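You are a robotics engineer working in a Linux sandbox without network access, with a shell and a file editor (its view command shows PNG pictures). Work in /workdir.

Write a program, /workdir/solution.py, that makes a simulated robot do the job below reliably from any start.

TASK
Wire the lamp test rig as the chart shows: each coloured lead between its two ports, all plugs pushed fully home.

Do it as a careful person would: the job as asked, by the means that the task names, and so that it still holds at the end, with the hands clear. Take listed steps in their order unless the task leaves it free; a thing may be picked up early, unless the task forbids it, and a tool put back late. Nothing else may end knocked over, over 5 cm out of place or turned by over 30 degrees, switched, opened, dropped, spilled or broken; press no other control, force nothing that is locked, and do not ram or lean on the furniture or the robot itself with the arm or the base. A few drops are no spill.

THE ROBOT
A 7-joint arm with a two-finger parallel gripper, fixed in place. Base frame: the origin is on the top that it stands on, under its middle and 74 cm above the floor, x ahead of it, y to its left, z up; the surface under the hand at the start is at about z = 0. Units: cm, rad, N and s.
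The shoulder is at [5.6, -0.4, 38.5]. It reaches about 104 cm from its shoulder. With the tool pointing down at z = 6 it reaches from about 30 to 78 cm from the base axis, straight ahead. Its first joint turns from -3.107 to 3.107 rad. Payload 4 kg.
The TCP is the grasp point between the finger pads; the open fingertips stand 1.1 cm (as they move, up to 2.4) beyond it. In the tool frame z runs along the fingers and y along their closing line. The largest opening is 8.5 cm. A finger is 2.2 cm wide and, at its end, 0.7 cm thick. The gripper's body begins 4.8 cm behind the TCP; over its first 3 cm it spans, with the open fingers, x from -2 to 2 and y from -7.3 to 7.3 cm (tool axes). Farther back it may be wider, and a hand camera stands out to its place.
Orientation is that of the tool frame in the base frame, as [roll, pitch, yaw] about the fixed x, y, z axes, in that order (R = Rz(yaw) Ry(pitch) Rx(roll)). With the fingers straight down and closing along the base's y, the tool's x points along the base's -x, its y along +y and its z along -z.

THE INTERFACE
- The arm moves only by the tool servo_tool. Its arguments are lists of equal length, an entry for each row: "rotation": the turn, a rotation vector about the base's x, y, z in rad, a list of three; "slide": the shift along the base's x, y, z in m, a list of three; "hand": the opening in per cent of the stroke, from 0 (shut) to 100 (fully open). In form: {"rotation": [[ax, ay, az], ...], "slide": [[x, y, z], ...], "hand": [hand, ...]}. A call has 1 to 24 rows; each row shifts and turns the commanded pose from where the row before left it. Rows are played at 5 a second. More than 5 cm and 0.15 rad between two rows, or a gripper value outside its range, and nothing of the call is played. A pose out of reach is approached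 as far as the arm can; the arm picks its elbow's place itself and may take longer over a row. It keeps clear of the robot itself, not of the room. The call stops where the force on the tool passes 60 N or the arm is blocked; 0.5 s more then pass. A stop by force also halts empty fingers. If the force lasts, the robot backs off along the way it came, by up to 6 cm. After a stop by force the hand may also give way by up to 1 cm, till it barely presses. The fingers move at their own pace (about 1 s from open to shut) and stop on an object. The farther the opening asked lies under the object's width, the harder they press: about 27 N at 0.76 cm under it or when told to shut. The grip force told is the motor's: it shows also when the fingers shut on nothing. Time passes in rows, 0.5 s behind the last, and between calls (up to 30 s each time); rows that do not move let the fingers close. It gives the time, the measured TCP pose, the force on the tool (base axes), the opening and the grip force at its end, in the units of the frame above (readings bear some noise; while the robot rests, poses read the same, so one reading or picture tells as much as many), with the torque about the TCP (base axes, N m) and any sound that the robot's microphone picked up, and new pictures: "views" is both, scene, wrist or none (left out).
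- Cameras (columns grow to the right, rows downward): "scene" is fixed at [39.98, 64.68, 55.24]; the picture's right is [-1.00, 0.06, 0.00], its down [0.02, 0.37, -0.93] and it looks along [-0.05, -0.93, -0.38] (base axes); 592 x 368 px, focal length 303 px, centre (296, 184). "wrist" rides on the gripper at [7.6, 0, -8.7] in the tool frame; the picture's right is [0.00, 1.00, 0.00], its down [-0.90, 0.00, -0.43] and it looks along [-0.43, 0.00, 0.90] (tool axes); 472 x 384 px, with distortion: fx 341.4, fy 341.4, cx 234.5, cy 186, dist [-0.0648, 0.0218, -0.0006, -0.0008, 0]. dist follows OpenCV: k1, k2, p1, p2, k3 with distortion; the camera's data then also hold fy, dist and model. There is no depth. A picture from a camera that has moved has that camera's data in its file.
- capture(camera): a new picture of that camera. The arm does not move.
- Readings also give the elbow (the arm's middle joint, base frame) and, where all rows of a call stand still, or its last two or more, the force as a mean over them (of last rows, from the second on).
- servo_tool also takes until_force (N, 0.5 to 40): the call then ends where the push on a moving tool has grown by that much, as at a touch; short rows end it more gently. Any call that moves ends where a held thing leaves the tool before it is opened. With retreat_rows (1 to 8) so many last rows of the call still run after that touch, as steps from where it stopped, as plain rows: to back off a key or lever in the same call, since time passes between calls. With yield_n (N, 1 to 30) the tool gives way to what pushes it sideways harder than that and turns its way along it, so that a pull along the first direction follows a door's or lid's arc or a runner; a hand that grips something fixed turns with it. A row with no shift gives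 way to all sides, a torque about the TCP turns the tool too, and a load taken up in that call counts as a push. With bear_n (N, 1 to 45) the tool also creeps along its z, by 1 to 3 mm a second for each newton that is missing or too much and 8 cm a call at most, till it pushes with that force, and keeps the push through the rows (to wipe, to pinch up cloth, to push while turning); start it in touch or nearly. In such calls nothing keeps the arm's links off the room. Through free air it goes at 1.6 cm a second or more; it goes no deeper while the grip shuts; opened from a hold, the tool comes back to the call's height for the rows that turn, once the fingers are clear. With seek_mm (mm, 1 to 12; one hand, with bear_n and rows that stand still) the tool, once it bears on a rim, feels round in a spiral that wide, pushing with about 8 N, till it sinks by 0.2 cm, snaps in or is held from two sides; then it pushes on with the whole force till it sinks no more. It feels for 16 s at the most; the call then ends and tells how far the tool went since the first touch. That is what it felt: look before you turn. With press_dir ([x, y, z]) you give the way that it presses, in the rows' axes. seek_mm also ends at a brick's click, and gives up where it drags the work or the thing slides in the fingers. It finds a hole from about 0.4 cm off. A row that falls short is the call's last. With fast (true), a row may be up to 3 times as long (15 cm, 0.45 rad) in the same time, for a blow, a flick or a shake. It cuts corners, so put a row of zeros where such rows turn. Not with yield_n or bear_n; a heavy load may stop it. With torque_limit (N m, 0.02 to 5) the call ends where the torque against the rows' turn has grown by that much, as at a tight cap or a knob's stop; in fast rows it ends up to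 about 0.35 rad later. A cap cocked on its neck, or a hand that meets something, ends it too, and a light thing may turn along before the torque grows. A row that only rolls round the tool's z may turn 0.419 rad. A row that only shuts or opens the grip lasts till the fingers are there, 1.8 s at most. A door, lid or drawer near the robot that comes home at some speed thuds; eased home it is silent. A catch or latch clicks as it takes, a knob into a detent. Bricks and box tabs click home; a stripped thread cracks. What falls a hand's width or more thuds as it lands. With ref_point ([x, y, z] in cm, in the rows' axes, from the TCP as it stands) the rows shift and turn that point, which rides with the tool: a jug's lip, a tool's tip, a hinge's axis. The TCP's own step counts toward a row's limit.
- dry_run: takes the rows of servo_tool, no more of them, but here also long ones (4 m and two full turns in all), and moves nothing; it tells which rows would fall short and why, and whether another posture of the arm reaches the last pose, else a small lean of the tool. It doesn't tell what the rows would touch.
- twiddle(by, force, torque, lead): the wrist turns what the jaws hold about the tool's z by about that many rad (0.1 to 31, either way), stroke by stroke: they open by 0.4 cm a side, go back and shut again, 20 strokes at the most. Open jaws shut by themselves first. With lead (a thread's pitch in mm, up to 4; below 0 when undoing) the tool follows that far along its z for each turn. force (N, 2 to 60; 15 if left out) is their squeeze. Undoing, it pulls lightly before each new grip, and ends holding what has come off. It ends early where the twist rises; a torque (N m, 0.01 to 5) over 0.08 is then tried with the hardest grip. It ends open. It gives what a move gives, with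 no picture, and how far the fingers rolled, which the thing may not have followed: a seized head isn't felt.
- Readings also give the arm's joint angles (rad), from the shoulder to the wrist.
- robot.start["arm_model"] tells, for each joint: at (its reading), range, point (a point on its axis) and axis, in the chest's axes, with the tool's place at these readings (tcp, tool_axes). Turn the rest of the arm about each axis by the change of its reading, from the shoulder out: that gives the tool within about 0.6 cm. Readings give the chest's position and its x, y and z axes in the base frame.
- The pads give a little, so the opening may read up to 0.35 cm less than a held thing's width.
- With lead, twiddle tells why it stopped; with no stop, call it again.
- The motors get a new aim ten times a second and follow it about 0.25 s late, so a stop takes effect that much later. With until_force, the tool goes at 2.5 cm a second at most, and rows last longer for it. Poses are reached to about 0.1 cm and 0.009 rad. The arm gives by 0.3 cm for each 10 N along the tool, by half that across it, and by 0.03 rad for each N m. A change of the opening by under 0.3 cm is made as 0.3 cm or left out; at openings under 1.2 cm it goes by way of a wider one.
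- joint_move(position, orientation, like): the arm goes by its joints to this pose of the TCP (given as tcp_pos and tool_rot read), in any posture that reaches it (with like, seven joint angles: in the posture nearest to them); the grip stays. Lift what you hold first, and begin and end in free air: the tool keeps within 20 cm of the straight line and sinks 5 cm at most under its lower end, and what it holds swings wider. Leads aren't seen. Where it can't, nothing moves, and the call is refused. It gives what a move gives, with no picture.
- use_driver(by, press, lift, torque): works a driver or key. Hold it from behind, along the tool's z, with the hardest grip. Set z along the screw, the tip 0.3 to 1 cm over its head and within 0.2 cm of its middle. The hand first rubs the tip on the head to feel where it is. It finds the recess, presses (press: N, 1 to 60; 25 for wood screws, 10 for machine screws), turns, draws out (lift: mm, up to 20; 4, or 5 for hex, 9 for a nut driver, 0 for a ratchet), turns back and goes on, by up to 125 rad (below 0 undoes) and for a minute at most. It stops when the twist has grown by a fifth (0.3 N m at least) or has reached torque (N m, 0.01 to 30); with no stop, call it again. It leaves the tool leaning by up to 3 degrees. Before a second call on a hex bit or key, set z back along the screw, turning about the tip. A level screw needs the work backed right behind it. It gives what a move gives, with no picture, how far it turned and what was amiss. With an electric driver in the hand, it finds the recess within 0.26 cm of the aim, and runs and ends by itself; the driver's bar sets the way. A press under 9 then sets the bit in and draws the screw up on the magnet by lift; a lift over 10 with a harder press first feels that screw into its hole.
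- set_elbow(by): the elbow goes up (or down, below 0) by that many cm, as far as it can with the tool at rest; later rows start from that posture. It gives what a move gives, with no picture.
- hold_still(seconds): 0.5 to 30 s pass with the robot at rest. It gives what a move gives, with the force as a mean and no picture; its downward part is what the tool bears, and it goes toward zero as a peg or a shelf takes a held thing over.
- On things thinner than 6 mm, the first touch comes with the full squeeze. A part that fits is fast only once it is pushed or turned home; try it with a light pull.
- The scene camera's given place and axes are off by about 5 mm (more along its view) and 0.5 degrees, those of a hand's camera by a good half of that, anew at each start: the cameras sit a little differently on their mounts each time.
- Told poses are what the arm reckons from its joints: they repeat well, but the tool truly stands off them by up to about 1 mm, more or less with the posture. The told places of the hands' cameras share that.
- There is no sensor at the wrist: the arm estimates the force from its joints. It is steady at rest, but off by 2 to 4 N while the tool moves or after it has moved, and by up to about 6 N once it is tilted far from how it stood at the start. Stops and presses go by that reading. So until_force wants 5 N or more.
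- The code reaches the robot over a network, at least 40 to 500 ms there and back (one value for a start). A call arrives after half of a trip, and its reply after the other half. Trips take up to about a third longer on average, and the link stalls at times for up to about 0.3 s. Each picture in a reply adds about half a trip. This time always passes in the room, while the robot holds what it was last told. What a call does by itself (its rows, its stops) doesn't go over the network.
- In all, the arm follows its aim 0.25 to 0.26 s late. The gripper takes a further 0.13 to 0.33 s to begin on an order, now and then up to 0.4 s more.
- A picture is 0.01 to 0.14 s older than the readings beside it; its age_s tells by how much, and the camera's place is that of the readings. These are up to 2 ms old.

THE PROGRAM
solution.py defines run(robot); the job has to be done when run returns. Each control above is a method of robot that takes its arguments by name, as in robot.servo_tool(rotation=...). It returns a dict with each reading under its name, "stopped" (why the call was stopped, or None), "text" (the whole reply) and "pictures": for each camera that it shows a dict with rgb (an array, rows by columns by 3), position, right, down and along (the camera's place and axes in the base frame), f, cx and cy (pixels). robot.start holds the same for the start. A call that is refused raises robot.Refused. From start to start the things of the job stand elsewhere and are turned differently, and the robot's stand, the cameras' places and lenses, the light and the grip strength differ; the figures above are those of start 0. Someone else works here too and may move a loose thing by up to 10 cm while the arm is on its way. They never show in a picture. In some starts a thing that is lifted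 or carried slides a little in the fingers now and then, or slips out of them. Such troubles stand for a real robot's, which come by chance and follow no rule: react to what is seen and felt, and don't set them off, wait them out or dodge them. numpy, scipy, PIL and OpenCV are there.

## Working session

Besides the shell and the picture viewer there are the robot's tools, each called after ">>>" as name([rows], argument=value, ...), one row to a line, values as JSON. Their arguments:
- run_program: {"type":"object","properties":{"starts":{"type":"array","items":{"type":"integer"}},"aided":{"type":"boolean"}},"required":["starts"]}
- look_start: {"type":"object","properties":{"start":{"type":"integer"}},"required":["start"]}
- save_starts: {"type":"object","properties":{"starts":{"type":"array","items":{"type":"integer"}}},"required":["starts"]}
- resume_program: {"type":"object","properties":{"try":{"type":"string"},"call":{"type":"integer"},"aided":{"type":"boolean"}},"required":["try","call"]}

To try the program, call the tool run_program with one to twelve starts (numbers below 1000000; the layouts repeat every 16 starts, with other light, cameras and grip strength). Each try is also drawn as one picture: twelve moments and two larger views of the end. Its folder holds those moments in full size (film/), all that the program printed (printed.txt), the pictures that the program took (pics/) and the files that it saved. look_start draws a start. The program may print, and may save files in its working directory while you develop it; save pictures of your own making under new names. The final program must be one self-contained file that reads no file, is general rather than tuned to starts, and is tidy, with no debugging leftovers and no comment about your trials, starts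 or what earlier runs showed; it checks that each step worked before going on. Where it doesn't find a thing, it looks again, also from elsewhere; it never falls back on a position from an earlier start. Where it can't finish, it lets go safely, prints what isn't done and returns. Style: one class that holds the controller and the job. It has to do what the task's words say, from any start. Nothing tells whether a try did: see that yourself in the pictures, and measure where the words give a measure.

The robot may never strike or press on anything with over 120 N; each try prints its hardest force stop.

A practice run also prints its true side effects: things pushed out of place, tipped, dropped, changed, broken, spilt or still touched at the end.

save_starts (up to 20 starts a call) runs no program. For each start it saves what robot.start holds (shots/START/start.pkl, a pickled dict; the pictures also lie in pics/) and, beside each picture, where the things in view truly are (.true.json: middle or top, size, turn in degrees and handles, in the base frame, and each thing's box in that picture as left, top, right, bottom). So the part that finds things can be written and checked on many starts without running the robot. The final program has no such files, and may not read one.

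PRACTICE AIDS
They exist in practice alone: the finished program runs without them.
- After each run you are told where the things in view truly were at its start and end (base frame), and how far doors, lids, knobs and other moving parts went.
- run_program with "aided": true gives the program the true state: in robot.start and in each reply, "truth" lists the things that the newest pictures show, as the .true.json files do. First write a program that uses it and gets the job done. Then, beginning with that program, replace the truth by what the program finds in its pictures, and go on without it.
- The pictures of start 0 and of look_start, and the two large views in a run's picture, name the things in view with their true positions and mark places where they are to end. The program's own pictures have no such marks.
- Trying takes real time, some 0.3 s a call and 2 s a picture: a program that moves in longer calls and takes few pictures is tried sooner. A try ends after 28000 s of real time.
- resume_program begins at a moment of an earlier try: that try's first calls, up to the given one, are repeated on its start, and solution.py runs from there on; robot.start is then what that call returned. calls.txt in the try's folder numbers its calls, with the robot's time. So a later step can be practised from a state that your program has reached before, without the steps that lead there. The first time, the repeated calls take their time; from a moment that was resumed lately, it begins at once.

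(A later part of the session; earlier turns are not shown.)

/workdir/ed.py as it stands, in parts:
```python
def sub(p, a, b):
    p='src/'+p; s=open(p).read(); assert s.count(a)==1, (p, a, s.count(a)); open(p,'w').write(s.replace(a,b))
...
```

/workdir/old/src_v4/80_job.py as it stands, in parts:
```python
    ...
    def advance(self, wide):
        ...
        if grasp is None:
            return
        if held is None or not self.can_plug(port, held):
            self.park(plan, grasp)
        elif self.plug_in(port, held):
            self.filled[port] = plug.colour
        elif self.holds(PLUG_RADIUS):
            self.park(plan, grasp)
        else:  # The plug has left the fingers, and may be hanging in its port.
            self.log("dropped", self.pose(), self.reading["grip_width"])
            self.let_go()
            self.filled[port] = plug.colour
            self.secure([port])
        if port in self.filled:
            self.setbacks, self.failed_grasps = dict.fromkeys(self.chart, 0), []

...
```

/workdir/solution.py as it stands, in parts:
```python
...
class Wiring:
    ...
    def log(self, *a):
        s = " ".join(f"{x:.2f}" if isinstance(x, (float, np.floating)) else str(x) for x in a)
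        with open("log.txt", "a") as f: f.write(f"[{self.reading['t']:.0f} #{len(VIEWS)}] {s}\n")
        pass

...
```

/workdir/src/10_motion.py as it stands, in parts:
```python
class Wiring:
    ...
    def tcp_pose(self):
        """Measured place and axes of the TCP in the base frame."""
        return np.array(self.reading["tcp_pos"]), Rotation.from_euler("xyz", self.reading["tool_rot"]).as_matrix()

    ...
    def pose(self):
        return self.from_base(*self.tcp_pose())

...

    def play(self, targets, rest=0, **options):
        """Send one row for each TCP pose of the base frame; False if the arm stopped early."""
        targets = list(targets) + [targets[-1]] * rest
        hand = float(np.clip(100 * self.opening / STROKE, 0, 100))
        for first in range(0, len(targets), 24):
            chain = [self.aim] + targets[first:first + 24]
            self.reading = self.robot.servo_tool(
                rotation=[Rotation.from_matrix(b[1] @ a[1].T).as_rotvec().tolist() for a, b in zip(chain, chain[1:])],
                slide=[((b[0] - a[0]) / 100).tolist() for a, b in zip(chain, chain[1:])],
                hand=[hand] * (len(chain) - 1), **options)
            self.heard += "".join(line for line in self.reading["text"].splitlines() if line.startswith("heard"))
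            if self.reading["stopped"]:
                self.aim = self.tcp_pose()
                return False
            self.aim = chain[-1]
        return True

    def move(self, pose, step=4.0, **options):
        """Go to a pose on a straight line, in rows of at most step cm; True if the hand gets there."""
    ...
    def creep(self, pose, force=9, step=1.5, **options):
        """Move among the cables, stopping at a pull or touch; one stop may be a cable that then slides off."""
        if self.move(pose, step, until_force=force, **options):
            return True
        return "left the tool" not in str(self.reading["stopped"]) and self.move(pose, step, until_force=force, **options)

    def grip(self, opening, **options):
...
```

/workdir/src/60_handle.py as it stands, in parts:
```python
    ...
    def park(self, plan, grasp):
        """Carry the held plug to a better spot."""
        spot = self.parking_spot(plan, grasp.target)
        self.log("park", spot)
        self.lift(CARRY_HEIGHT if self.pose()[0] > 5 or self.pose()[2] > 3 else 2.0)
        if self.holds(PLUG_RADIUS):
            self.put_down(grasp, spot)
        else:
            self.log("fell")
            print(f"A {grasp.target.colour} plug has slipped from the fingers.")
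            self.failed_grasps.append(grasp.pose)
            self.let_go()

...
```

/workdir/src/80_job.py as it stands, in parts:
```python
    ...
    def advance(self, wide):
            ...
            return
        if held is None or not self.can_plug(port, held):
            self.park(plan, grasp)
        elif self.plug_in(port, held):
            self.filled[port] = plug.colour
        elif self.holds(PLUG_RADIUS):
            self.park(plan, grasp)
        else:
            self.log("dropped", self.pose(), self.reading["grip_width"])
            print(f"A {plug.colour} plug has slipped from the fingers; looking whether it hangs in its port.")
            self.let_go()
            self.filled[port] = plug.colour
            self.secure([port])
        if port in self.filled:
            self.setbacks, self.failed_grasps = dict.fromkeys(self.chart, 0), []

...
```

>>> run_program(starts=[216,232,212,220,209,215,223,211,225,236,222,218])

```text
start 216: the simulator could not run this start; take another

start 232: the program ran to its end; ended at 1103 s after 448 calls; force stops 0; side effects: none; picture: runs/040_start232/film.png
truly, at the start (base frame, cm): red test lead middle [15.7, 60.9, 0.3]; red banana plug middle [28.6, 48.1, 0.7], turned 45.0 degrees; red banana plug middle [2.8, 73.6, 0.7], turned 44.0 degrees; yellow test lead middle [14.1, 52.3, 0.3]; yellow banana plug middle [27.0, 39.5, 0.7], turned -126.0 degrees; yellow banana plug middle [1.2, 65.1, 0.7], turned 12.0 degrees; green test lead middle [21.2, 66.6, 0.3]; green banana plug middle [33.9, 53.7, 0.7], turned 22.0 degrees; green banana plug middle [8.5, 79.6, 0.7], turned -7.0 degrees; blue test lead middle [19.5, 55.2, 0.3]; blue banana plug middle [32.4, 42.4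, 0.7], turned -115.0 degrees; blue banana plug middle [6.6, 68.0, 0.7], turned -124.0 degrees; black test lead middle [19.6, 62.2, 0.3]; black banana plug middle [32.6, 49.6, 0.7], turned 23.0 degrees; black banana plug middle [6.6, 74.9, 0.7], turned -6.0 degrees; wiring chart middle [-8.4, 36.2, 15.4], turned 139.0 degrees
truly, at the end (base frame, cm): red test lead middle [28.3, 47.9, 2.1]; red banana plug middle [24.9, 38.1, 4.2], turned -46.0 degrees; red banana plug middle [18.7, 44.3, 4.2], turned -45.0 degrees; yellow test lead middle [17.7, 58.3, 2.1]; yellow banana plug middle [15.7, 47.3, 4.2], turned -47.0 degrees; yellow banana plug middle [6.2, 56.8, 4.2], turned -27.0 degrees; green test lead middle [8.6, 68.1, 2.3]; green banana plug middle [3.3, 59.7, 4.2], turned 136.0 degrees; green banana plug middle [0.0, 63.0, 4.2], turned 135.0 degrees; blue test lead middle [10.7, 63.4, 2.7]; blue banana plug middle [12.5, 50.5, 4.2], turned -57.0 degrees; blue banana plug middle [-3.0, 65.9, 4.2], turned 135.0 degrees; black test lead middle [22.0, 53.4, 2.5]; black banana plug middle [21.9, 41.1, 4.2], turned -54.0 degrees; black banana plug middle [9.5, 53.5, 4.2], turned 130.0 degrees; wiring chart middle [-8.4, 36.2, 15.4], turned 139.0 degrees
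The free end of the red lead cannot be taken; laying the lead anew.
Done: all leads are wired as the chart shows, and all plugs are home.

start 212: the program ran to its end; ended at 962 s after 394 calls; force stops 0; side effects: none; picture: runs/040_start212/film.png
truly, at the start (base frame, cm): red test lead middle [54.6, 30.8, 0.4]; red banana plug middle [58.5, 13.2, 0.7], turned 33.0 degrees; red banana plug middle [54.0, 48.9, 0.7], turned -166.0 degrees; yellow test lead middle [47.9, 31.3, 0.4]; yellow banana plug middle [53.8, 14.5, 1.0], turned -14.0 degrees; yellow banana plug middle [46.4, 49.3, 0.7], turned -174.0 degrees; green test lead middle [62.1, 29.8, 0.3]; green banana plug middle [61.5, 11.6, 0.7], turned -26.0 degrees; green banana plug middle [62.6, 47.9, 0.7], turned -49.0 degrees; blue test lead middle [48.9, 23.7, 0.3]; blue banana plug middle [46.4, 5.8, 0.7], turned -167.0 degrees; blue banana plug middle [51.5, 41.7, 0.7], turned -154.0 degrees; black test lead middle [55.2, 23.9, 0.3]; black banana plug middle [52.9, 5.9, 0.7], turned -29.0 degrees; black banana plug middle [57.7, 41.9, 0.7], turned -32.0 degrees; wiring chart middle [20.1, 31.8, 15.4], turned 82.0 degrees
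truly, at the end (base frame, cm): red test lead middle [53.5, 14.5, 2.7]; yellow test lead middle [51.7, 28.1, 3.2]; yellow banana plug middle [44.6, 22.3, 4.2], turned -145.0 degrees; yellow banana plug middle [44.6, 35.7, 4.2], turned -57.0 degrees; green test lead middle [54.2, 41.6, 2.3]; green banana plug middle [44.6, 39.9, 4.2], turned 74.0 degrees; green banana plug middle [44.6, 44.5, 4.2], turned -81.0 degrees; blue test lead middle [51.0, 36.1, 2.2]; blue banana plug middle [44.6, 26.9, 4.2], turned 103.0 degrees; blue banana plug middle [44.6, 48.7, 4.2], turned 89.0 degrees; black test lead middle [52.4, 21.1, 3.3]; black banana plug middle [44.6, 31.1, 4.2], turned 120.0 degrees; wiring chart middle [20.1, 31.8, 15.4], turned 82.0 degrees
truly, parts that move: brown carton back wall turns from 90 (shut) to 0 (open) degrees: 178 at the start, 178 to 178 on the way, 178 at the end
Done: all leads are wired as the chart shows, and all plugs are home.

start 220: the program ran to its end; ended at 1046 s after 418 calls; force stops 0; side effects: none; picture: runs/040_start220/film.png
truly, at the start (base frame, cm): red test lead middle [43.4, 32.8, 0.3]; red banana plug middle [30.5, 45.6, 0.7], turned 44.0 degrees; yellow test lead middle [39.6, 26.8, 0.3]; yellow banana plug middle [27.2, 40.0, 0.7], turned 10.0 degrees; green test lead middle [50.6, 36.8, 0.3]; green banana plug middle [38.3, 50.2, 0.7], turned -9.0 degrees; blue test lead middle [46.9, 25.4, 0.3]; blue banana plug middle [33.7, 37.9, 0.7], turned -123.0 degrees; black test lead middle [50.7, 30.1, 0.3]; black banana plug middle [38.1, 43.2, 0.7], turned -8.0 degrees
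truly, at the end (base frame, cm): red test lead middle [56.9, 19.5, 2.3]; yellow test lead middle [45.9, 30.1, 2.1]; yellow banana plug middle [44.0, 19.0, 4.2], turned -78.0 degrees; yellow banana plug middle [34.5, 28.5, 4.2], turned -42.0 degrees; green test lead middle [37.1, 39.6, 2.4]; green banana plug middle [31.6, 31.4, 4.2], turned -81.0 degrees; green banana plug middle [28.3, 34.7, 4.2], turned 12.0 degrees; blue test lead middle [39.0, 35.2, 2.7]; blue banana plug middle [40.8, 22.3, 4.2], turned 156.0 degrees; blue banana plug middle [25.3, 37.7, 4.2], turned 135.0 degrees; black test lead middle [50.4, 25.1, 2.6]; black banana plug middle [37.8, 25.2, 4.2], turned 49.0 degrees; wiring chart middle [25.9, 5.9, 15.4], turned 134.0 degrees
The free end of the red lead cannot be taken; laying the lead anew.
Done: all leads are wired as the chart shows, and all plugs are home.

start 209: the program ran to its end; ended at 1108 s after 429 calls; force stops 0; side effects: none; picture: runs/040_start209/film.png
truly, at the start (base frame, cm): red test lead middle [16.4, 60.0, 0.3]; red banana plug middle [29.2, 47.1, 0.7], turned 57.0 degrees; red banana plug middle [3.5, 72.8, 0.7], turned 51.0 degrees; yellow test lead middle [9.8, 56.2, 0.3]; yellow banana plug middle [22.2, 43.0, 0.7], turned -128.0 degrees; yellow banana plug middle [-2.6, 69.5, 0.7], turned 10.0 degrees; green test lead middle [22.0, 65.8, 0.3]; green banana plug middle [34.9, 53.0, 0.7], turned 23.0 degrees; green banana plug middle [9.0, 78.5, 0.7], turned -6.0 degrees; blue test lead middle [19.2, 52.5, 0.3]; blue banana plug middle [31.1, 38.9, 0.7], turned -128.0 degrees; blue banana plug middle [7.3, 66.2, 0.7], turned -129.0 degrees; black test lead middle [22.9, 60.0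, 0.3]; black banana plug middle [35.9, 47.3, 0.7], turned 23.0 degrees; black banana plug middle [9.9, 72.7, 0.7], turned -6.0 degrees; wiring chart middle [-6.4, 35.4, 15.4], turned 131.0 degrees
truly, at the end (base frame, cm): red test lead middle [28.8, 47.9, 2.4]; red banana plug middle [24.9, 38.1, 4.2], turned 155.0 degrees; red banana plug middle [18.7, 44.3, 4.2], turned 142.0 degrees; yellow test lead middle [18.0, 58.2, 2.7]; yellow banana plug middle [15.7, 47.3, 4.2], turned 104.0 degrees; yellow banana plug middle [6.2, 56.8, 4.2], turned 135.0 degrees; green test lead middle [8.9, 67.7, 2.5]; green banana plug middle [3.3, 59.7, 4.2], turned 47.0 degrees; green banana plug middle [0.0, 63.0, 4.2], turned 136.0 degrees; blue test lead middle [11.2, 61.8, 3.5]; blue banana plug middle [12.5, 50.6, 4.2], turned 140.0 degrees; blue banana plug middle [-2.9, 66.0, 4.2], turned 134.0 degrees; black test lead middle [22.4, 53.1, 2.9]; black banana plug middle [21.9, 41.1, 4.2], turned 146.0 degrees; black banana plug middle [9.5, 53.5, 4.2], turned 129.0 degrees; wiring chart middle [-6.4, 35.4, 15.4], turned 131.0 degrees
Done: all leads are wired as the chart shows, and all plugs are home.

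start 215: the program ran to its end; ended at 933 s after 379 calls; force stops 0; side effects: none; picture: runs/040_start215/film.png
truly, at the start (base frame, cm): red test lead middle [14.2, 59.0, 0.3]; red banana plug middle [32.3, 59.0, 0.7], turned 102.0 degrees; red banana plug middle [-3.9, 59.0, 0.7], turned 96.0 degrees; yellow test lead middle [19.3, 51.2, 0.3]; yellow banana plug middle [37.4, 50.3, 0.7], turned -83.0 degrees; yellow banana plug middle [1.2, 52.1, 0.7], turned 54.0 degrees; green test lead middle [13.0, 65.9, 0.3]; green banana plug middle [31.1, 66.1, 0.7], turned 68.0 degrees; green banana plug middle [-5.2, 65.7, 0.7], turned 39.0 degrees; blue test lead middle [13.9, 55.1, 0.3]; blue banana plug middle [32.0, 55.1, 0.7], turned -79.0 degrees; blue banana plug middle [-4.3, 55.2, 0.7], turned -80.0 degrees; black test lead middle [17.7, 62.1, 0.3]; black banana plug middle [35.9, 62.1, 0.7], turned 65.0 degrees; black banana plug middle [-0.5, 62.1, 0.7], turned 37.0 degrees; wiring chart middle [18.0, 30.3, 15.4], turned 180.0 degrees
truly, at the end (base frame, cm): red test lead middle [31.6, 59.1, 2.3]; red banana plug middle [35.7, 49.6, 4.2], turned 0.0 degrees; red banana plug middle [26.9, 49.6, 4.2], turned 151.0 degrees; yellow test lead middle [15.7, 58.1, 2.5]; yellow banana plug middle [22.7, 49.6, 4.2], turned -172.0 degrees; yellow banana plug middle [9.3, 49.6, 4.2], turned 4.0 degrees; green test lead middle [3.3, 59.2, 2.3]; green banana plug middle [5.1, 49.6, 4.2], turned 62.0 degrees; green banana plug middle [0.5, 49.6, 4.2], turned 62.0 degrees; blue test lead middle [8.9, 56.0, 2.1]; blue banana plug middle [18.1, 49.6, 4.2], turned 178.0 degrees; blue banana plug middle [-3.7, 49.6, 4.2], turned 179.0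 degrees; black test lead middle [20.9, 57.8, 2.4]; black banana plug middle [31.5, 49.6, 4.2], turned -176.0 degrees; black banana plug middle [13.9, 49.6, 4.2], turned -176.0 degrees; wiring chart middle [18.0, 30.3, 15.4], turned 180.0 degrees
A yellow plug has slipped from the fingers; looking whether it hangs in its port.
There is no plug in switch -.
Done: all leads are wired as the chart shows, and all plugs are home.

start 223: the program ran to its end; ended at 1161 s after 450 calls; force stops 0; side effects: none; picture: runs/040_start223/film.png
truly, at the start (base frame, cm): red test lead middle [18.0, 45.1, 0.3]; red banana plug middle [30.4, 31.9, 0.7], turned -5.0 degrees; red banana plug middle [4.9, 57.7, 0.7], turned 17.0 degrees; yellow test lead middle [12.6, 53.6, 0.3]; yellow banana plug middle [25.9, 41.2, 0.7], turned -105.0 degrees; yellow banana plug middle [-0.8, 65.7, 0.7], turned 44.0 degrees; green test lead middle [24.3, 62.9, 0.3]; green banana plug middle [36.5, 49.5, 0.7], turned 20.0 degrees; green banana plug middle [12.0, 76.2, 0.7], turned -9.0 degrees; blue test lead middle [15.3, 58.8, 0.3]; blue banana plug middle [27.8, 45.8, 0.7], turned -125.0 degrees; blue banana plug middle [2.7, 71.9, 0.7], turned -126.0 degrees; black test lead middle [21.9, 58.3, 0.3]; black banana plug middle [34.7, 45.4, 0.7], turned 22.0 degrees; black banana plug middle [9.1, 71.1, 0.7], turned -7.0 degrees; copper wire reel middle [41.3, 40.7, 1.6], turned 135.0 degrees
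truly, at the end (base frame, cm): red test lead middle [22.7, 49.7, 3.0]; red banana plug middle [24.9, 38.1, 4.2], turned -59.0 degrees; red banana plug middle [18.7, 44.4, 4.2], turned 136.0 degrees; yellow test lead middle [15.9, 59.6, 2.1]; yellow banana plug middle [15.7, 47.3, 4.2], turned -118.0 degrees; yellow banana plug middle [6.2, 56.8, 4.2], turned 135.0 degrees; green test lead middle [8.8, 67.8, 2.3]; green banana plug middle [3.3, 59.7, 4.2], turned 136.0 degrees; green banana plug middle [0.0, 63.0, 4.2], turned 134.0 degrees; blue test lead middle [10.8, 60.9, 2.8]; blue banana plug middle [12.5, 50.5, 4.2], turned -47.0 degrees; blue banana plug middle [-2.9, 65.9, 4.2], turned 134.0 degrees; black test lead middle [22.1, 53.4, 2.8]; black banana plug middle [22.0, 41.1, 4.2], turned -10.0 degrees; black banana plug middle [9.5, 53.5, 4.2], turned 176.0 degrees; wiring chart middle [-9.9, 36.2, 15.4], turned 137.0 degrees
Done: all leads are wired as the chart shows, and all plugs are home.

start 211: the program ran to its end; ended at 981 s after 398 calls; force stops 0; side effects: none; picture: runs/040_start211/film.png
truly, at the start (base frame, cm): red test lead middle [16.4, 60.0, 0.3]; red banana plug middle [29.2, 47.1, 0.7], turned 57.0 degrees; red banana plug middle [3.5, 72.8, 0.7], turned 51.0 degrees; yellow test lead middle [14.7, 52.6, 0.3]; yellow banana plug middle [27.4, 39.6, 0.7], turned -126.0 degrees; yellow banana plug middle [2.0, 65.6, 0.7], turned 11.0 degrees; green test lead middle [21.8, 65.9, 0.3]; green banana plug middle [34.5, 52.9, 0.7], turned 22.0 degrees; green banana plug middle [9.1, 78.9, 0.7], turned -8.0 degrees; blue test lead middle [16.9, 55.1, 0.3]; blue banana plug middle [29.7, 42.3, 0.7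], turned -165.0 degrees; blue banana plug middle [4.0, 67.9, 0.7], turned -136.0 degrees; black test lead middle [22.8, 59.4, 0.3]; black banana plug middle [35.4, 46.4, 0.7], turned 21.0 degrees; black banana plug middle [10.2, 72.5, 0.7], turned -8.0 degrees; address label middle [30.4, 19.8, 7.5], turned 135.0 degrees
truly, at the end (base frame, cm): red test lead middle [24.8, 48.8, 2.2]; red banana plug middle [24.9, 38.1, 4.2], turned -98.0 degrees; red banana plug middle [18.7, 44.3, 4.2], turned 135.0 degrees; yellow test lead middle [17.1, 56.7, 3.2]; yellow banana plug middle [15.7, 47.3, 4.2], turned -47.0 degrees; yellow banana plug middle [6.3, 56.8, 4.2], turned 123.0 degrees; green test lead middle [8.8, 67.8, 2.3]; green banana plug middle [3.3, 59.7, 4.2], turned -65.0 degrees; green banana plug middle [0.0, 63.0, 4.2], turned 118.0 degrees; blue test lead middle [10.7, 61.5, 2.3]; blue banana plug middle [12.5, 50.5, 4.2], turned -115.0 degrees; blue banana plug middle [-2.9, 65.9, 4.2], turned 135.0 degrees; black test lead middle [22.5, 51.5, 2.5]; black banana plug middle [21.9, 41.1, 4.2], turned 170.0 degrees; black banana plug middle [9.5, 53.5, 4.2], turned 128.0 degrees; wiring chart middle [-9.8, 35.5, 15.4], turned 140.0 degrees
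Done: all leads are wired as the chart shows, and all plugs are home.

start 225: the program ran to its end; ended at 1057 s after 431 calls; force stops 0; side effects: none; picture: runs/040_start225/film.png
truly, at the start (base frame, cm): red test lead middle [16.4, 60.0, 0.3]; red banana plug middle [29.2, 47.1, 0.7], turned 57.0 degrees; red banana plug middle [3.5, 72.8, 0.7], turned 51.0 degrees; yellow test lead middle [9.8, 56.2, 0.3]; yellow banana plug middle [22.2, 43.0, 0.7], turned -128.0 degrees; yellow banana plug middle [-2.6, 69.5, 0.7], turned 10.0 degrees; green test lead middle [22.0, 65.8, 0.3]; green banana plug middle [34.9, 53.0, 0.7], turned 23.0 degrees; green banana plug middle [9.0, 78.5, 0.7], turned -6.0 degrees; blue test lead middle [19.2, 52.5, 0.3]; blue banana plug middle [7.3, 66.2, 0.7], turned -129.0 degrees; black test lead middle [22.9, 60.0, 0.3]; black banana plug middle [35.9, 47.3, 0.7], turned 23.0 degrees; black banana plug middle [9.9, 72.7, 0.7], turned -6.0 degrees; address label middle [30.4, 19.8, 7.5], turned 135.0 degrees; diode box middle [42.6, 26.7, 1.4], turned 131.0 degrees
truly, at the end (base frame, cm): red test lead middle [29.0, 47.3, 2.5]; red banana plug middle [24.9, 38.1, 4.2], turned -45.0 degrees; red banana plug middle [18.7, 44.3, 4.2], turned -46.0 degrees; yellow test lead middle [15.0, 59.8, 2.6]; yellow banana plug middle [15.7, 47.3, 4.2], turned -47.0 degrees; yellow banana plug middle [6.2, 56.8, 4.2], turned -43.0 degrees; green test lead middle [8.8, 67.8, 2.3]; green banana plug middle [3.3, 59.7, 4.2], turned 34.0 degrees; green banana plug middle [0.0, 63.0, 4.2], turned -42.0 degrees; blue test lead middle [10.8, 62.9, 2.4]; blue banana plug middle [12.5, 50.5, 4.2], turned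 -63.0 degrees; blue banana plug middle [-2.9, 65.9, 4.2], turned 135.0 degrees; black test lead middle [22.0, 53.3, 2.3]; black banana plug middle [22.0, 41.1, 4.2], turned 117.0 degrees; black banana plug middle [9.5, 53.5, 4.2], turned 128.0 degrees; wiring chart middle [-6.4, 35.4, 15.4], turned 131.0 degrees
The free end of the red lead cannot be taken; laying the lead anew.
Done: all leads are wired as the chart shows, and all plugs are home.

start 236: the program ran to its end; ended at 937 s after 381 calls; force stops 0; side effects: none; picture: runs/040_start236/film.png
truly, at the start (base frame, cm): red test lead middle [43.4, 32.8, 0.3]; red banana plug middle [56.3, 20.0, 0.7], turned 45.0 degrees; red banana plug middle [30.5, 45.6, 0.7], turned 44.0 degrees; yellow test lead middle [39.6, 26.8, 0.3]; yellow banana plug middle [52.0, 13.5, 0.7], turned -128.0 degrees; yellow banana plug middle [27.2, 40.0, 0.7], turned 10.0 degrees; green test lead middle [50.6, 36.8, 0.3]; green banana plug middle [62.8, 23.4, 0.7], turned 20.0 degrees; green banana plug middle [38.3, 50.2, 0.7], turned -9.0 degrees; blue test lead middle [46.9, 25.4, 0.3]; blue banana plug middle [60.1, 13.0, 0.7], turned -122.0 degrees; blue banana plug middle [33.7, 37.9, 0.7], turned -123.0 degrees; black test lead middle [50.7, 30.1, 0.3]; black banana plug middle [63.2, 16.9, 0.7], turned 21.0 degrees; black banana plug middle [38.1, 43.2, 0.7], turned -8.0 degrees; wiring chart middle [25.9, 5.9, 15.4], turned 134.0 degrees
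truly, at the end (base frame, cm): red test lead middle [54.2, 20.9, 2.8]; red banana plug middle [47.0, 16.1, 4.2], turned 156.0 degrees; yellow test lead middle [45.0, 27.0, 4.1]; yellow banana plug middle [44.0, 19.0, 4.2], turned -103.0 degrees; yellow banana plug middle [34.6, 28.5, 4.2], turned -49.0 degrees; green test lead middle [37.1, 39.5, 2.3]; green banana plug middle [31.6, 31.4, 4.2], turned 138.0 degrees; green banana plug middle [28.3, 34.7, 4.2], turned 132.0 degrees; blue test lead middle [39.0, 33.8, 2.3]; blue banana plug middle [40.8, 22.3, 4.2], turned -84.0 degrees; blue banana plug middle [25.4, 37.7, 4.2], turned 134.0 degrees; black test lead middle [50.9, 24.0, 2.7]; black banana plug middle [50.2, 12.8, 4.2], turned 125.0 degrees; black banana plug middle [37.8, 25.2, 4.2], turned 110.0 degrees; wiring chart middle [25.9, 5.9, 15.4], turned 134.0 degrees
Done: all leads are wired as the chart shows, and all plugs are home.

start 222: the program ran to its end; ended at 1031 s after 407 calls; force stops 0; side effects: none; picture: runs/040_start222/film.png
truly, at the start (base frame, cm): red test lead middle [16.4, 60.0, 0.3]; red banana plug middle [29.2, 47.1, 0.7], turned 57.0 degrees; red banana plug middle [3.5, 72.8, 0.7], turned 51.0 degrees; yellow test lead middle [10.2, 54.6, 0.3]; yellow banana plug middle [23.0, 41.7, 0.7], turned -126.0 degrees; yellow banana plug middle [-2.6, 67.5, 0.7], turned 11.0 degrees; green test lead middle [21.2, 65.3, 0.3]; green banana plug middle [33.9, 52.3, 0.7], turned 22.0 degrees; green banana plug middle [8.6, 78.3, 0.7], turned -8.0 degrees; blue test lead middle [15.8, 55.6, 0.3]; blue banana plug middle [28.4, 42.5, 0.7], turned -125.0 degrees; blue banana plug middle [3.2, 68.7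, 0.7], turned -126.0 degrees; black test lead middle [20.3, 61.9, 0.3]; black banana plug middle [32.8, 48.8, 0.7], turned 21.0 degrees; black banana plug middle [7.7, 75.0, 0.7], turned -8.0 degrees; wiring chart middle [-4.7, 34.3, 15.4], turned 138.0 degrees
truly, at the end (base frame, cm): red test lead middle [28.8, 47.8, 2.2]; red banana plug middle [24.9, 38.1, 4.2], turned -62.0 degrees; red banana plug middle [18.7, 44.3, 4.2], turned 85.0 degrees; yellow test lead middle [15.9, 59.5, 3.2]; yellow banana plug middle [15.7, 47.3, 4.2], turned 135.0 degrees; yellow banana plug middle [6.2, 56.8, 4.2], turned 135.0 degrees; green test lead middle [8.9, 67.7, 2.3]; green banana plug middle [3.3, 59.7, 4.2], turned 23.0 degrees; green banana plug middle [0.0, 63.0, 4.2], turned 131.0 degrees; blue test lead middle [10.8, 62.7, 2.3]; blue banana plug middle [12.5, 50.5, 4.2], turned -49.0 degrees; blue banana plug middle [-2.9, 65.9, 4.2], turned 134.0 degrees; black test lead middle [22.0, 53.4, 2.5]; black banana plug middle [21.9, 41.1, 4.2], turned 135.0 degrees; black banana plug middle [9.5, 53.5, 4.2], turned -32.0 degrees; wiring chart middle [-4.7, 34.3, 15.4], turned 138.0 degrees
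A yellow plug has slipped from the fingers.
Done: all leads are wired as the chart shows, and all plugs are home.

start 218: the program ran to its end; ended at 1049 s after 391 calls; force stops 0; side effects: none; picture: runs/040_start218/film.png
truly, at the start (base frame, cm): red test lead middle [14.2, 59.0, 0.3]; red banana plug middle [32.3, 59.0, 0.7], turned 102.0 degrees; red banana plug middle [-3.9, 59.0, 0.7], turned 96.0 degrees; yellow test lead middle [14.6, 51.9, 0.3]; yellow banana plug middle [32.7, 52.9, 0.7], turned -77.0 degrees; yellow banana plug middle [-3.6, 50.9, 0.7], turned 60.0 degrees; green test lead middle [11.7, 66.2, 0.3]; green banana plug middle [29.8, 66.2, 0.7], turned 67.0 degrees; green banana plug middle [-6.5, 66.2, 0.7], turned 38.0 degrees; blue test lead middle [16.1, 55.8, 0.3]; blue banana plug middle [34.3, 56.0, 0.7], turned -78.0 degrees; blue banana plug middle [-2.0, 55.6, 0.7], turned -79.0 degrees; black test lead middle [19.3, 63.6, 0.3]; black banana plug middle [37.4, 63.8, 0.7], turned 68.0 degrees; black banana plug middle [1.1, 63.3, 0.7], turned 39.0 degrees; wiring chart middle [23.3, 25.1, 15.4], turned -176.0 degrees
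truly, at the end (base frame, cm): red test lead middle [31.4, 59.2, 2.4]; red banana plug middle [35.7, 49.6, 4.2], turned -10.0 degrees; red banana plug middle [26.9, 49.6, 4.2], turned -27.0 degrees; yellow test lead middle [14.3, 58.4, 2.6]; yellow banana plug middle [22.7, 49.6, 4.2], turned -1.0 degrees; yellow banana plug middle [9.3, 49.6, 4.2], turned 150.0 degrees; green test lead middle [4.3, 58.6, 2.1]; green banana plug middle [5.1, 49.6, 4.2], turned 156.0 degrees; green banana plug middle [0.5, 49.6, 4.2], turned 37.0 degrees; blue test lead middle [8.8, 56.3, 2.3]; blue banana plug middle [18.1, 49.6, 4.2], turned -15.0 degrees; blue banana plug middle [-3.7, 49.6, 4.2], turned 180.0 degrees; black test lead middle [22.8, 58.4, 2.7]; black banana plug middle [31.5, 49.6, 4.2], turned 162.0 degrees; black banana plug middle [13.9, 49.6, 4.2], turned 168.0 degrees; wiring chart middle [23.3, 25.1, 15.4], turned -176.0 degrees
Done: all leads are wired as the chart shows, and all plugs are home.
```

```bash
cd /workdir && python sm.py '040_*' | cut -c1-240; cat endpics.py; python endpics.py 040_start212 040_start220 040_start236
```

```text
040_start209 home [-1.45 -0.    0.  ] [0.05 0.03 0.03] margin 0.81 
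  #11 yel3(3,-14,1.6;0.84) roll [  1.95 -14.     1.37   0.     0.1  rolled [  5.4  -14.1    1.18   0.     0. yel6 
  #18 yel3(4,-17,0.7;0.84) stop(F 4,-16,0.6) park yel3 blu4 blu9 red0 bla5 bla1 
  #52 red2(11,9,-1.4;0.80) stop(F 8,-2,7.4) stop(F 7,-2,7.3) park stop(F 12,2,6.9) stop(F 13,3,6.7) 
  #56 red2(13,3,-1.1;0.71) pull 
  #58 red2(14,2,-1.2;0.76) pull red2 
  #65 gre8(18,20,-1.5;0.88) park gre8 
  #73 gre7(19,-11,1.8;0.87) OK gaps {6: -0.0, 3: -0.0, 4: 0.03, 9: 0.06 
  filled 10 t=1108
040_start211 home [-1.4  -0.01  0.03] [0.03 0.03 0.02] margin 1.03 yel3 
  #16 yel6(4,17,-1.1;0.89) park yel6 blu4 blu9 red0 bla5 bla1 
  #50 red2(11,9,-1.4;0.78) park 
  #53 red2(16,1,-1.2;0.78) park red2 
  #61 gre8(19,20,-1.6;0.89) pull gre8 
  #68 gre7(18,-11,1.8;0.87) OK gaps {3: -0.0, 6: -0.0, 4: -0.03, 9: -0. 
  filled 10 t=981
040_start212 home [-1.42 -0.    0.01] [0.05 0.03 0.03] margin 1.04 yel3 
  #16 yel6(3,21,-1.1;0.88) pull 
  #18 yel6(10,15,-0.8;0.84) park yel6 
  #26 blu4(4,-23,1.5;0.88) park stop(F 7,-17,0.7) blu4 
  #35 blu9(8,20,-1.7;0.90) pull blu9 bla5 bla1 red0 red2 gre8 
  #67 gre7(18,-12,1.7;0.86) OK gaps {3: -0.03, 6: -0.03, 4: -0.0, 9: -0 
  filled 10 t=962
040_start215 home [-1.43  0.01  0.  ] [0.06 0.03 0.03] margin 1.05 yel6 
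  #16 yel3(2,-20,1.4;0.80) pull 
  #18 yel3(6,-13,0.7;0.87) park 
  #21 yel3(12,-11,0.7;0.86) stop( the held thing left th 13,-11,3.7) dropped [ 12.69 -10.59   3.69   0.69   0 absent 3 gaps {3: 0.45} yel3 blu4 blu9 red0 bla5 bla1 red2 
  #62 gre8(17,21,-1.5;0.87) stop(F 3,16,3.7) OK 
  #67 gre7(17,-12,1.7;0.87) stop(F 3,11,3.8) OK gaps {6: -0.0, 3: -0.03, 4: -0.03, 9: -0 
  filled 10 t=933
040_start218 home [-1.48 -0.02  0.  ] [0.06 0.03 0.07] margin 0.75 yel3 
  #16 yel6(2,20,-1.1;0.87) pull 
  #18 yel6(9,14,-0.9;0.82) park stop(F 11,11,1.0) yel6 blu4 blu9 red0 bla5 bla1 
  #52 red2(11,9,-1.4;0.78) park red2 gre8 
  #65 gre7(17,-13,1.7;0.77) park 
  #68 gre7(10,-8,1.3;0.85) OK gaps {3: -0.03, 6: -0.03, 4: -0.0, 9: -0 
  filled 10 t=1049
040_start220 home [-1.38 -0.02  0.  ] [0.04 0.03 0.03] margin 1.07 yel6 
  #16 yel3(2,-18,1.0;0.79) pull 
  #18 yel3(9,-12,0.6;0.83) no take 
  #21 yel3(9,-12,0.6;0.84) pull stop(F 19,-7,0.4) yel3 blu4 blu9 red0 bla5 bla1 
  #53 red2(11,8,-1.3;0.67) stuck anew red 0 park red0 red2 gre8 
  #71 gre7(17,-12,1.7;0.87) OK gaps {6: -0.0, 3: -0.03, 4: -0.0, 9: -0. 
  filled 10 t=1046
040_start222 home [-1.45 -0.02 -0.03] [0.04 0.04 0.04] margin 0.93 
  #11 yel3(2,-16,1.6;0.84) roll [  1.55 -15.52   1.44   0.     0.2  rolled [  5.08 -15.53   1.06  -0.     0. yel6 
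  #18 yel3(3,-18,0.9;0.90) stop(F 4,-18,0.8) park stop( the held thing left th 4,-18,1.8) fell 
  #22 yel3(3,-18,0.9;0.90) pull 
  #24 yel3(12,-13,0.6;0.85) stop(F 3,-7,3.9) OK 
  #29 blu4(8,-19,1.6;0.89) stop(F 8,-18,0.4) OK blu9 
  #39 red0(10,-16,1.7;0.88) stop(F 3,-20,3.9) OK bla5 bla1 
  #54 red2(11,9,-1.4;0.76) park red2 
  #63 gre8(18,20,-1.6;0.87) park stop( the held thing left th 13,12,7.2) gre8 
  #71 gre7(18,-12,1.7;0.87) OK gaps {6: -0.03, 3: -0.03, 4: -0.03, 9: - 
  filled 10 t=1031
040_start223 home [-1.45 -0.02 -0.  ] [0.06 0.03 0.06] margin 0.76 red0 
  #16 red2(1,8,-1.3;0.80) roll [1.4  7.67 1.27 0.   0.3  0.  ] rolled [3.19 7.9  0.96 0.   0.3  0.01] [ 
  #18 red2(1,7,-1.2;0.78) roll [1.29 7.49 1.27 0.   0.3  0.  ] rolled [ 3.2   7.62  0.86 -0.01  0.3   0 
  #20 red2(1,7,-1.1;0.78) roll [1.31 7.33 1.27 0.   0.3  0.  ] rolled [ 3.2   7.62  0.91 -0.    0.3   0 
  #22 red2(1,7,-1.1;0.78) pull red2 
  #29 yel3(4,-18,1.6;0.82) park stop(F 14,-8,2.3) stop(F 14,-8,2.2) 
  #32 yel3(13,-10,1.8;0.83) park stop(F 14,-9,6.8) stop(F 13,-9,6.4) 
  #36 yel3(14,-8,1.8;0.82) park yel3 
  #44 yel6(3,21,-1.0;0.89) pull stop(F 13,13,1.5) yel6 blu4 blu9 bla5 
  #66 bla1(13,-22,1.1;0.88) <18:17/0.90 21:18/1.11 24:15/1.61> OK gre8 
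  #76 gre7(17,-12,1.6;0.88) OK gaps {0: -0.0, 2: 0.06, 3: -0.03, 6: -0. 
  filled 10 t=1161
040_start225 home [-1.47 -0.06 -0.02] [0.07 0.05 0.06] margin 0.85 
  #11 yel3(3,-14,1.6;0.84) pull take failed 0.25 0.00 no take yel6 
  #18 yel3(2,-17,0.9;0.82) pull yel3 blu4 blu9 red0 bla5 bla1 
  #50 red2(12,8,-1.4;0.73) stuck anew red 0 park red0 red2 
  #63 gre8(18,20,-1.5;0.87) park gre8 
  #71 gre7(19,-11,1.8;0.87) OK gaps {6: -0.03, 3: -0.0, 4: 0.03, 9: 0.0 
  filled 10 t=1057
040_start232 home [-1.43  0.01  0.01] [0.04 0.04 0.06] margin 0.83 yel3 
  #17 yel6(3,17,-0.9;0.86) pull yel6 blu4 blu9 red0 bla5 bla1 
  #55 gre8(19,21,-1.5;0.87) pull gre8 
  #65 red2(11,9,-1.4;0.68) stuck anew red 0 park gre7 red0 
  #81 red2(17,7,-2.0;0.90) OK gaps {3: -0.03, 6: -0.03, 4: -0.0, 9: -0 
  filled 10 t=1103
040_start236 home [-1.47  0.01  0.01] [0.04 0.03 0.04] margin 0.64 yel6 
  #16 yel3(2,-18,1.0;0.76) pull 
  #18 yel3(10,-12,0.6;0.81) pull yel3 blu4 blu9 
  #35 red0(11,-14,1.6;0.89) stop(F 3,-20,3.8) OK bla5 red2 
  #50 bla1(13,-25,1.3;0.69) WEAK#52 park bla1 gre8 
  #65 gre7(17,-12,1.7;0.86) OK gaps {6: -0.0, 3: -0.0, 4: -0.0, 9: -0.0 
  filled 10 t=936
import sys, glob, cv2, numpy as np
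rows=[]
for run in sys.argv[1:]:
    P=sorted(glob.glob(f'runs/{run}/pics/*_wrist.png'), key=lambda p:int(p.split('/')[-1].split('_')[0]))[-5:]
    ims=[cv2.imread(p) for p in (P[0],P[2],P[4])]
    row=np.hstack([im[:230] for im in ims]); cv2.putText(row,run,(5,20),0,0.6,(255,255,255),2); rows.append(row)
w=max(r.shape[1] for r in rows)
cv2.imwrite('v/a.png',np.vstack([np.pad(r,((0,4),(0,w-r.shape[1]),(0,0))) for r in rows]))
```

View /workdir/v/a.png

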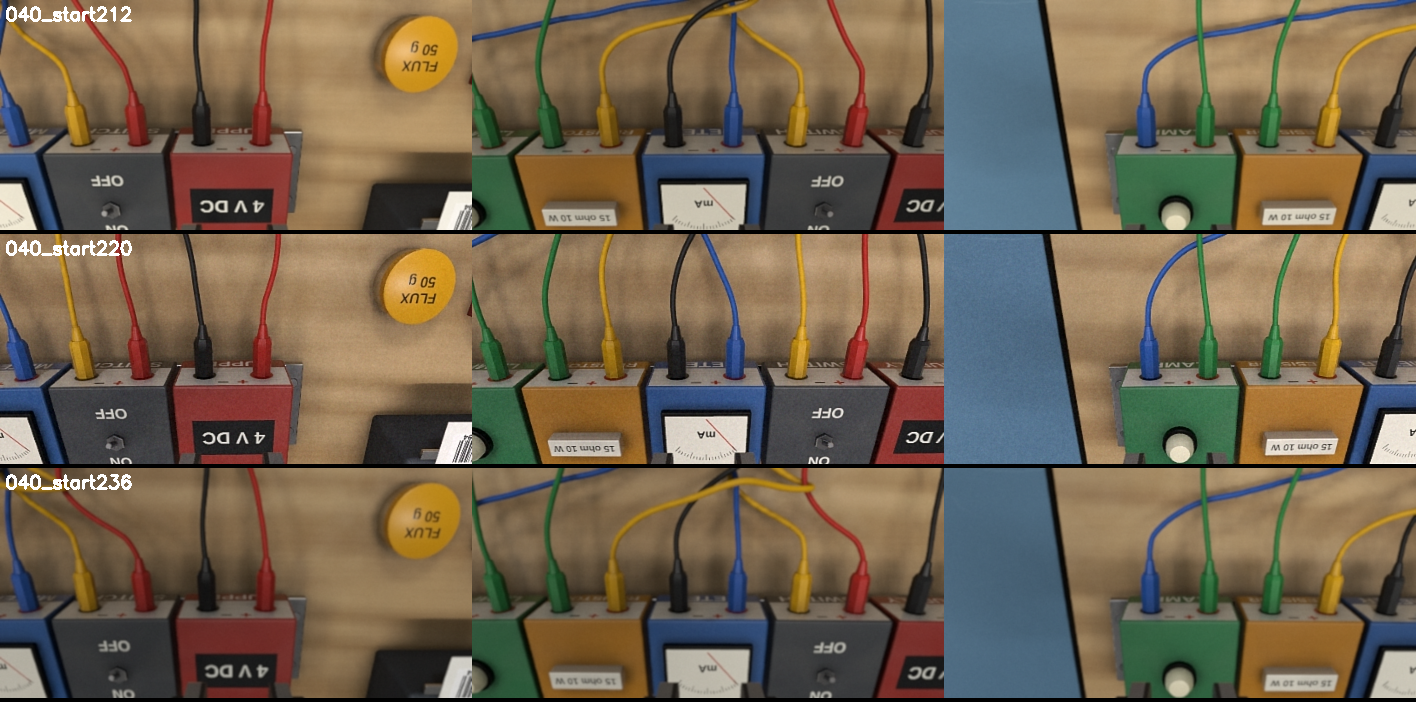

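```bash
cd /workdir && python - <<'E'
from ed import *
sub('60_handle.py','''            print(f"A {grasp.target.colour} plug has slipped from the fingers.")
''','')
sub('80_job.py','''        else:
            self.log("dropped", self.pose(), self.reading["grip_width"])
            print(f"A {plug.colour} plug has slipped from the fingers; looking whether it hangs in its port.")
''','''        else:  # The plug has left the fingers, and may be hanging in its port.
            self.log("dropped", self.pose(), self.reading["grip_width"])
''')
sub('10_motion.py','''            if self.reading["stopped"]:
                self.aim = self.tcp_pose()
                return False
''','''            if self.slipped():
                print("The lead has slipped from the fingers.")
            if self.reading["stopped"]:
                self.aim = self.tcp_pose()
                return False
''')
sub('10_motion.py','''        return "left the tool" not in str(self.reading["stopped"]) and self.move(pose, step, until_force=force, **options)
''','''        return not self.slipped() and self.move(pose, step, until_force=force, **options)
''')
sub('10_motion.py','''    def play(self, targets, rest=0, **options):
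''','''    def slipped(self):
        return "left the tool" in str(self.reading["stopped"])

    def play(self, targets, rest=0, **options):
''')
E
python final.py && python -m pyflakes solution.py 2>&1 | head; wc -l solution.py; grep -n -i -E "log\(|# log|trace|truth|pickle|open\(|start [0-9]|run [0-9]" solution.py; awk 'length>130' solution.py | wc -l; cat src/20_rig.py src/25_ports.py src/30_chart.py
```

```text
1238 lines; longest 129
python3.13: No module named pyflakes
1237 solution.py
148:    return np.stack([np.log(rgb[..., 0] / rgb[..., 1]), np.log(rgb[..., 2] / rgb[..., 1]), np.log(rgb.mean(-1))], -1)
411:        shade = sample(view, np.log(view.rgb[..., 1].astype(np.float32) + 20), panel, outside=4.5)
490:            tint = np.log([red / green, blue / green])
0

    # ------------------------------------------------------------------ finding the rig

    @staticmethod
    def top_pattern(cell):
        """Tints of the boxes' tops and the bench around them, with the grid's coordinates."""
        xs = np.arange(-BOX_DEPTH - 1.6, 2.0, cell)
        ys = np.arange(-RIG_END - 1.2, RIG_END + 1.3, cell)
        x, y = np.meshgrid(xs, ys, indexing="ij")
        pattern = np.tile(np.float32(WOOD_TINT), x.shape + (1,))
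        for box, tint in enumerate(BOX_TINTS):
            pattern[(abs(y - (box - 2) * BOX_PITCH) < BOX_PITCH / 2) & (abs(x + BOX_DEPTH / 2) < BOX_DEPTH / 2)] = tint
        pattern[(abs(y) < 2.6) & (abs(x + 4.2) < 2.2)] = (0.0, -0.05, 0.35)
        return cv2.GaussianBlur(pattern, (0, 0), 0.7), xs[0], ys[0]

    def match_top(self, view, reach, angles, cell):
        """For each angle the best fit of the rig's top within reach of the frame's origin: (score, place, angle)."""
        features = tints(view.rgb)
        features[..., 2] = 0.5 * (features[..., 2] - np.percentile(features[..., 2], 65))
        features = cv2.GaussianBlur(features, (0, 0), 0.8) - np.float32(WOOD_TINT)
        pattern, x0, y0 = self.top_pattern(cell)
        rows = np.arange(x0 - reach, 2.0 + reach, cell)
        columns = np.arange(y0 - reach, -y0 + reach, cell)
        fits = []
        for angle in angles:
            axes = turn_z(angle)
            top = sample(view, features, grid(BOX_TOP * EZ, axes[:, 0], axes[:, 1], rows, columns))
            top += np.random.default_rng(0).normal(0, 0.02, top.shape).astype(np.float32)
            _, score, _, (column, row) = cv2.minMaxLoc(cv2.matchTemplate(top, pattern, cv2.TM_CCOEFF_NORMED))
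            fits.append((score, axes @ [rows[row] - x0, columns[column] - y0, 0], angle))
        return sorted(fits, key=lambda fit: -fit[0])

    def shift_frame(self, place, angle):
        self.origin = self.origin + turn_z(self.heading) @ place
        self.heading += angle

    def spot_rig(self, view):
        """Search a whole picture for the rig; sets the frame and gives the match's score."""
        self.origin, self.heading = np.zeros(3), 0.0
        _, place, angle = self.match_top(self.place_view(view), 85, np.arange(-np.pi, np.pi, 0.09), 0.8)[0]
        self.shift_frame(place, angle)
        return self.settle_rig(view)

    def settle_rig(self, view):
        score, place, angle = self.match_top(self.place_view(view), 4, np.linspace(-0.1, 0.1, 21), 0.2)[0]
        self.shift_frame(place, angle)
        return score

    def views_around(self):
        """The scene camera's view, then those of the hand camera as it turns round on the spot."""
        yield self.make_view(self.robot.start["pictures"]["scene"], on_hand=False)
        for turn in (0, 0.9, 1.8, 2.7, -0.9, -1.8, -2.7):
            place = self.pose()[:3]
            self.move([*place, self.outward(place) + turn, 0.15, 0], rest=2)
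            yield self.picture()

    def find_rig(self):
        """Set the frame to the rig and confirm it from straight above; False if the rig is nowhere to be seen."""
        overview = np.array([6.0, 0, TOP_HEIGHT, 0, 0, 0])
        self.move(self.pose() + [0, 0, max(TOP_HEIGHT - self.pose()[2], 0), 0, 0, 0])
        for view in self.views_around():
            score = self.spot_rig(view)
            self.log("spot", score)
            if score > 0.45 and self.reachable(overview) and self.swing(overview):
                score = self.settle_rig(self.look(overview))
                self.log("settle", score)
                if score > 0.68:
                    return True
        return False

    @staticmethod
    def find_ports(view, reach):
        """Pixels of the ports that show clearly within reach of where they are expected, by port number."""
        cell, found = 0.06, {}
        rows, columns = np.arange(-reach - 1.5, reach + 1.5, cell), np.arange(-RIG_END - 3, RIG_END + 3, cell)
        panel = grid(PORT_Z * EZ, EZ, EY, rows, columns)
        shade = sample(view, np.log(view.rgb[..., 1].astype(np.float32) + 20), panel, outside=4.5)
        shade += np.random.default_rng(0).normal(0, 0.02, shade.shape).astype(np.float32)
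        radius = np.hypot(*np.mgrid[-20:21, -20:21]) * cell
        disc = cv2.GaussianBlur(np.float32(radius > PORT_RADIUS), (0, 0), 1.5)
        ring = np.float32((radius > 0.45) & (radius < 1.2))
        match = np.pad(np.nan_to_num(cv2.matchTemplate(shade, disc, cv2.TM_CCOEFF_NORMED, mask=ring)), 20)
        for port, y in enumerate(PORT_Y):
            near = (abs(rows) < reach)[:, None] & (abs(columns - y) < min(reach, 2.0))
            row, column = np.unravel_index(np.argmax(match * near), match.shape)
            patch = match[row - 1:row + 2, column - 1:column + 2]
            if patch.size == 9 and patch.max() == match[row, column] > 0.75:
                point = panel[row, column] + cell * (vertex(patch[:, 1]) * EZ + vertex(patch[1]) * EY)
                outline = project(view, point + PORT_RADIUS * np.array([EY, -EY, EZ, -EZ]))
                if np.all((outline > 2) & (outline < np.array(view.rgb.shape[1::-1]) - 3)):
                    found[port] = project(view, point)
        return found

    def fit_rig(self, sightings):
        """Fit the rig's place and the hand camera's mount to the ports seen; gives the typical miss in pixels."""
        def misses(values):
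            self.origin, self.heading, self.mount = np.array([*values[:2], 0]), values[2], values[3:]
            errors = [project(self.place_view(view), [0, PORT_Y[port], PORT_Z]) - pixel for view, port, pixel in sightings]
            return np.concatenate([np.ravel(errors) / 0.4, self.mount / MOUNT_DOUBT])

        start = np.array([*self.origin[:2], self.heading, *self.mount])
        best = least_squares(misses, start, x_scale=[1, 1, 0.05, *MOUNT_DOUBT], loss="soft_l1")
        return 0.4 * np.median(abs(misses(best.x)[:2 * len(sightings)]))

    def calibrate(self):
        """Sight the ports from several sides to measure the rig's place and the camera's mount."""
        sightings = []
        for y, distance, yaw, slant in ((0, 33, 0, 0.62), (0, 20, 0, 0.7), (-13, 20, 0, 0.7), (-11, 23, 0.7, 0.75),
                                        (13, 20, 0, 0.7), (11, 23, -0.7, 0.75)):
            self.move(self.vantage(np.array([0, y, PORT_Z]), distance, yaw, slant, rise=0.05), rest=2)
            view = self.picture()
            found = self.find_ports(view, 2.0 if len(sightings) < 12 else 1.0)
            sightings += [(view, port, pixel) for port, pixel in found.items()]
            miss = self.fit_rig(sightings) if len(sightings) >= 4 else np.inf
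        return len(sightings) >= 20 and miss < 0.5

    # ------------------------------------------------------------------ reading the chart

    @staticmethod
    def chart_ports(ink):
        """Centres and radius of the chart's row of ten port discs, supply first, or None."""
        depth = cv2.distanceTransform(np.uint8(ink > 0.33), cv2.DIST_L2, 5)
        _, _, stats, centres = cv2.connectedComponentsWithStats(np.uint8(depth > 3.6))
        width, height, area = stats[1:, 2], stats[1:, 3], stats[1:, 4]
        discs = centres[1:][(area >= 3) & (np.maximum(width, height) < np.minimum(1.8 * np.minimum(width, height) + 1, 18))]
        for last in discs:
            for first in discs[discs[:, 0] > last[0] + 200]:
                along = (last - first) / np.linalg.norm(last - first)
                row = discs[abs((discs - first) @ [along[1], -along[0]]) < 4]
                row = row[np.argsort(-row[:, 0])]
                gaps = np.linalg.norm(np.diff(row, axis=0), axis=1)
                if len(row) == len(PORT_Y) and gaps.max() < 1.6 * gaps.min():
                    return row, np.median([depth[round(v), round(u)] for u, v in row]) + 0.5
        return None

    def read_chart(self, view):
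        """The two ports of each lead, from the colour of the line that leaves each disc; None if unclear."""
        paper = cv2.blur(cv2.morphologyEx(view.rgb, cv2.MORPH_CLOSE, np.ones((31, 31))), (15, 15))
        share = (view.rgb.astype(np.float32) + 6) / (paper.astype(np.float32) + 6)
        ink = 1 - share.min(-1)
        row = self.chart_ports(ink)
        if row is None:
            return None
        centres, radius = row
        across = (centres[0] - centres[-1]) / np.linalg.norm(centres[0] - centres[-1])
        up = np.array([across[1], -across[0]])
        chart, names = {}, list(CHART_TINTS)
        for port, centre in enumerate(centres):
            lines = []
            for height in np.linspace(1.4, 3.0, 9) * radius:
                u, v = np.round(centre + height * (up + np.linspace(-0.7, 0.7, 41)[:, None] * across)).astype(int).T
                u, v = np.clip(u, 0, ink.shape[1] - 1), np.clip(v, 0, ink.shape[0] - 1)
                darkest = np.argmax(ink[v, u])
                lines.append(share[v[darkest], u[darkest]])
            red, green, blue = np.median(lines, axis=0)
            tint = np.log([red / green, blue / green])
            if min(red, green, blue) > 0.7:
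                return None
            chart.setdefault(min(names, key=lambda name: np.linalg.norm(tint - CHART_TINTS[name])), []).append(port)
        return chart if sorted(map(len, chart.values())) == [2] * len(names) else None

    def learn_chart(self):
        for x, y, pitch in ((-8, 0, 0.4), (-8, -6, 0.4), (-8, 6, 0.4), (-4, 0, 0.4), (-11, 0, 0.5), (-11, 0, 0.3)):
            self.chart = self.read_chart(self.look([x, y, TOP_HEIGHT, 0, pitch, 0])) or {}
            if self.chart:
                return True
        return False
```

```bash
cd /workdir && cp solution.py old/final_041.py && rm -rf old/src_v5 && cp -r src old/src_v5 && sed -n '/def rise/,/def visit/p;/def park(/,/def pull_cable/p;/def advance/,/def secure/p' solution.py
```

```text
    def rise(self, height):
        """Go straight up; where a cable holds the hand, give it slack, turn and work the fingers to shed it."""
        for turn, opening in ((0, self.opening), (0.4, 4.0), (-0.8, 0.6), (0.8, 4.0), (-0.4, 0.6)):
            pose = self.pose()
            if pose[2] > height - 1:
                break
            if turn:
                print("A cable holds the hand; shedding it.")
                pose += [0, 0, min(10 - pose[2], 0) / 2, turn, 0, 0]
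                self.creep(pose)
                self.grip(opening)
            self.creep([*pose[:2], height, *pose[3:]])

    def visit(self, pose, **options):
    def park(self, plan, grasp):
        """Carry the held plug to a better spot."""
        spot = self.parking_spot(plan, grasp.target)
        self.lift(CARRY_HEIGHT if self.pose()[0] > 5 or self.pose()[2] > 3 else 2.0)
        if self.holds(PLUG_RADIUS):
            self.put_down(grasp, spot)
        else:
            self.failed_grasps.append(grasp.pose)
            self.let_go()

    def pull_cable(self, plan, plug):
    def advance(self, wide):
        """Put one plug into its port, or else move it to where it can be taken better."""
        plug, port = self.choose(wide)
        self.setbacks[plug.colour] += 1
        plan, plug = self.close_in(wide, plug)
        if plug is None:
            return
        grasp = self.plugging_grasp(plan, plug, port) or self.shifting_grasp(plan, plug)
        if grasp is None:
            if not (self.pull_cable(plan, plug) or self.roll_out(plan, plug)):
                self.setbacks[plug.colour] += PATIENCE - 1
                self.failed_grasps = []
            return
        grasp, held = self.pick_up(plan, grasp, port)
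        if grasp is None:
            return
        if held is None or not self.can_plug(port, held):
            self.park(plan, grasp)
        elif self.plug_in(port, held):
            self.filled[port] = plug.colour
        elif self.holds(PLUG_RADIUS):
            self.park(plan, grasp)
        else:  # The plug has left the fingers, and may be hanging in its port.
            self.let_go()
            self.filled[port] = plug.colour
            self.secure([port])
        if port in self.filled:
            self.setbacks, self.failed_grasps = dict.fromkeys(self.chart, 0), []

    def secure(self, ports):
```

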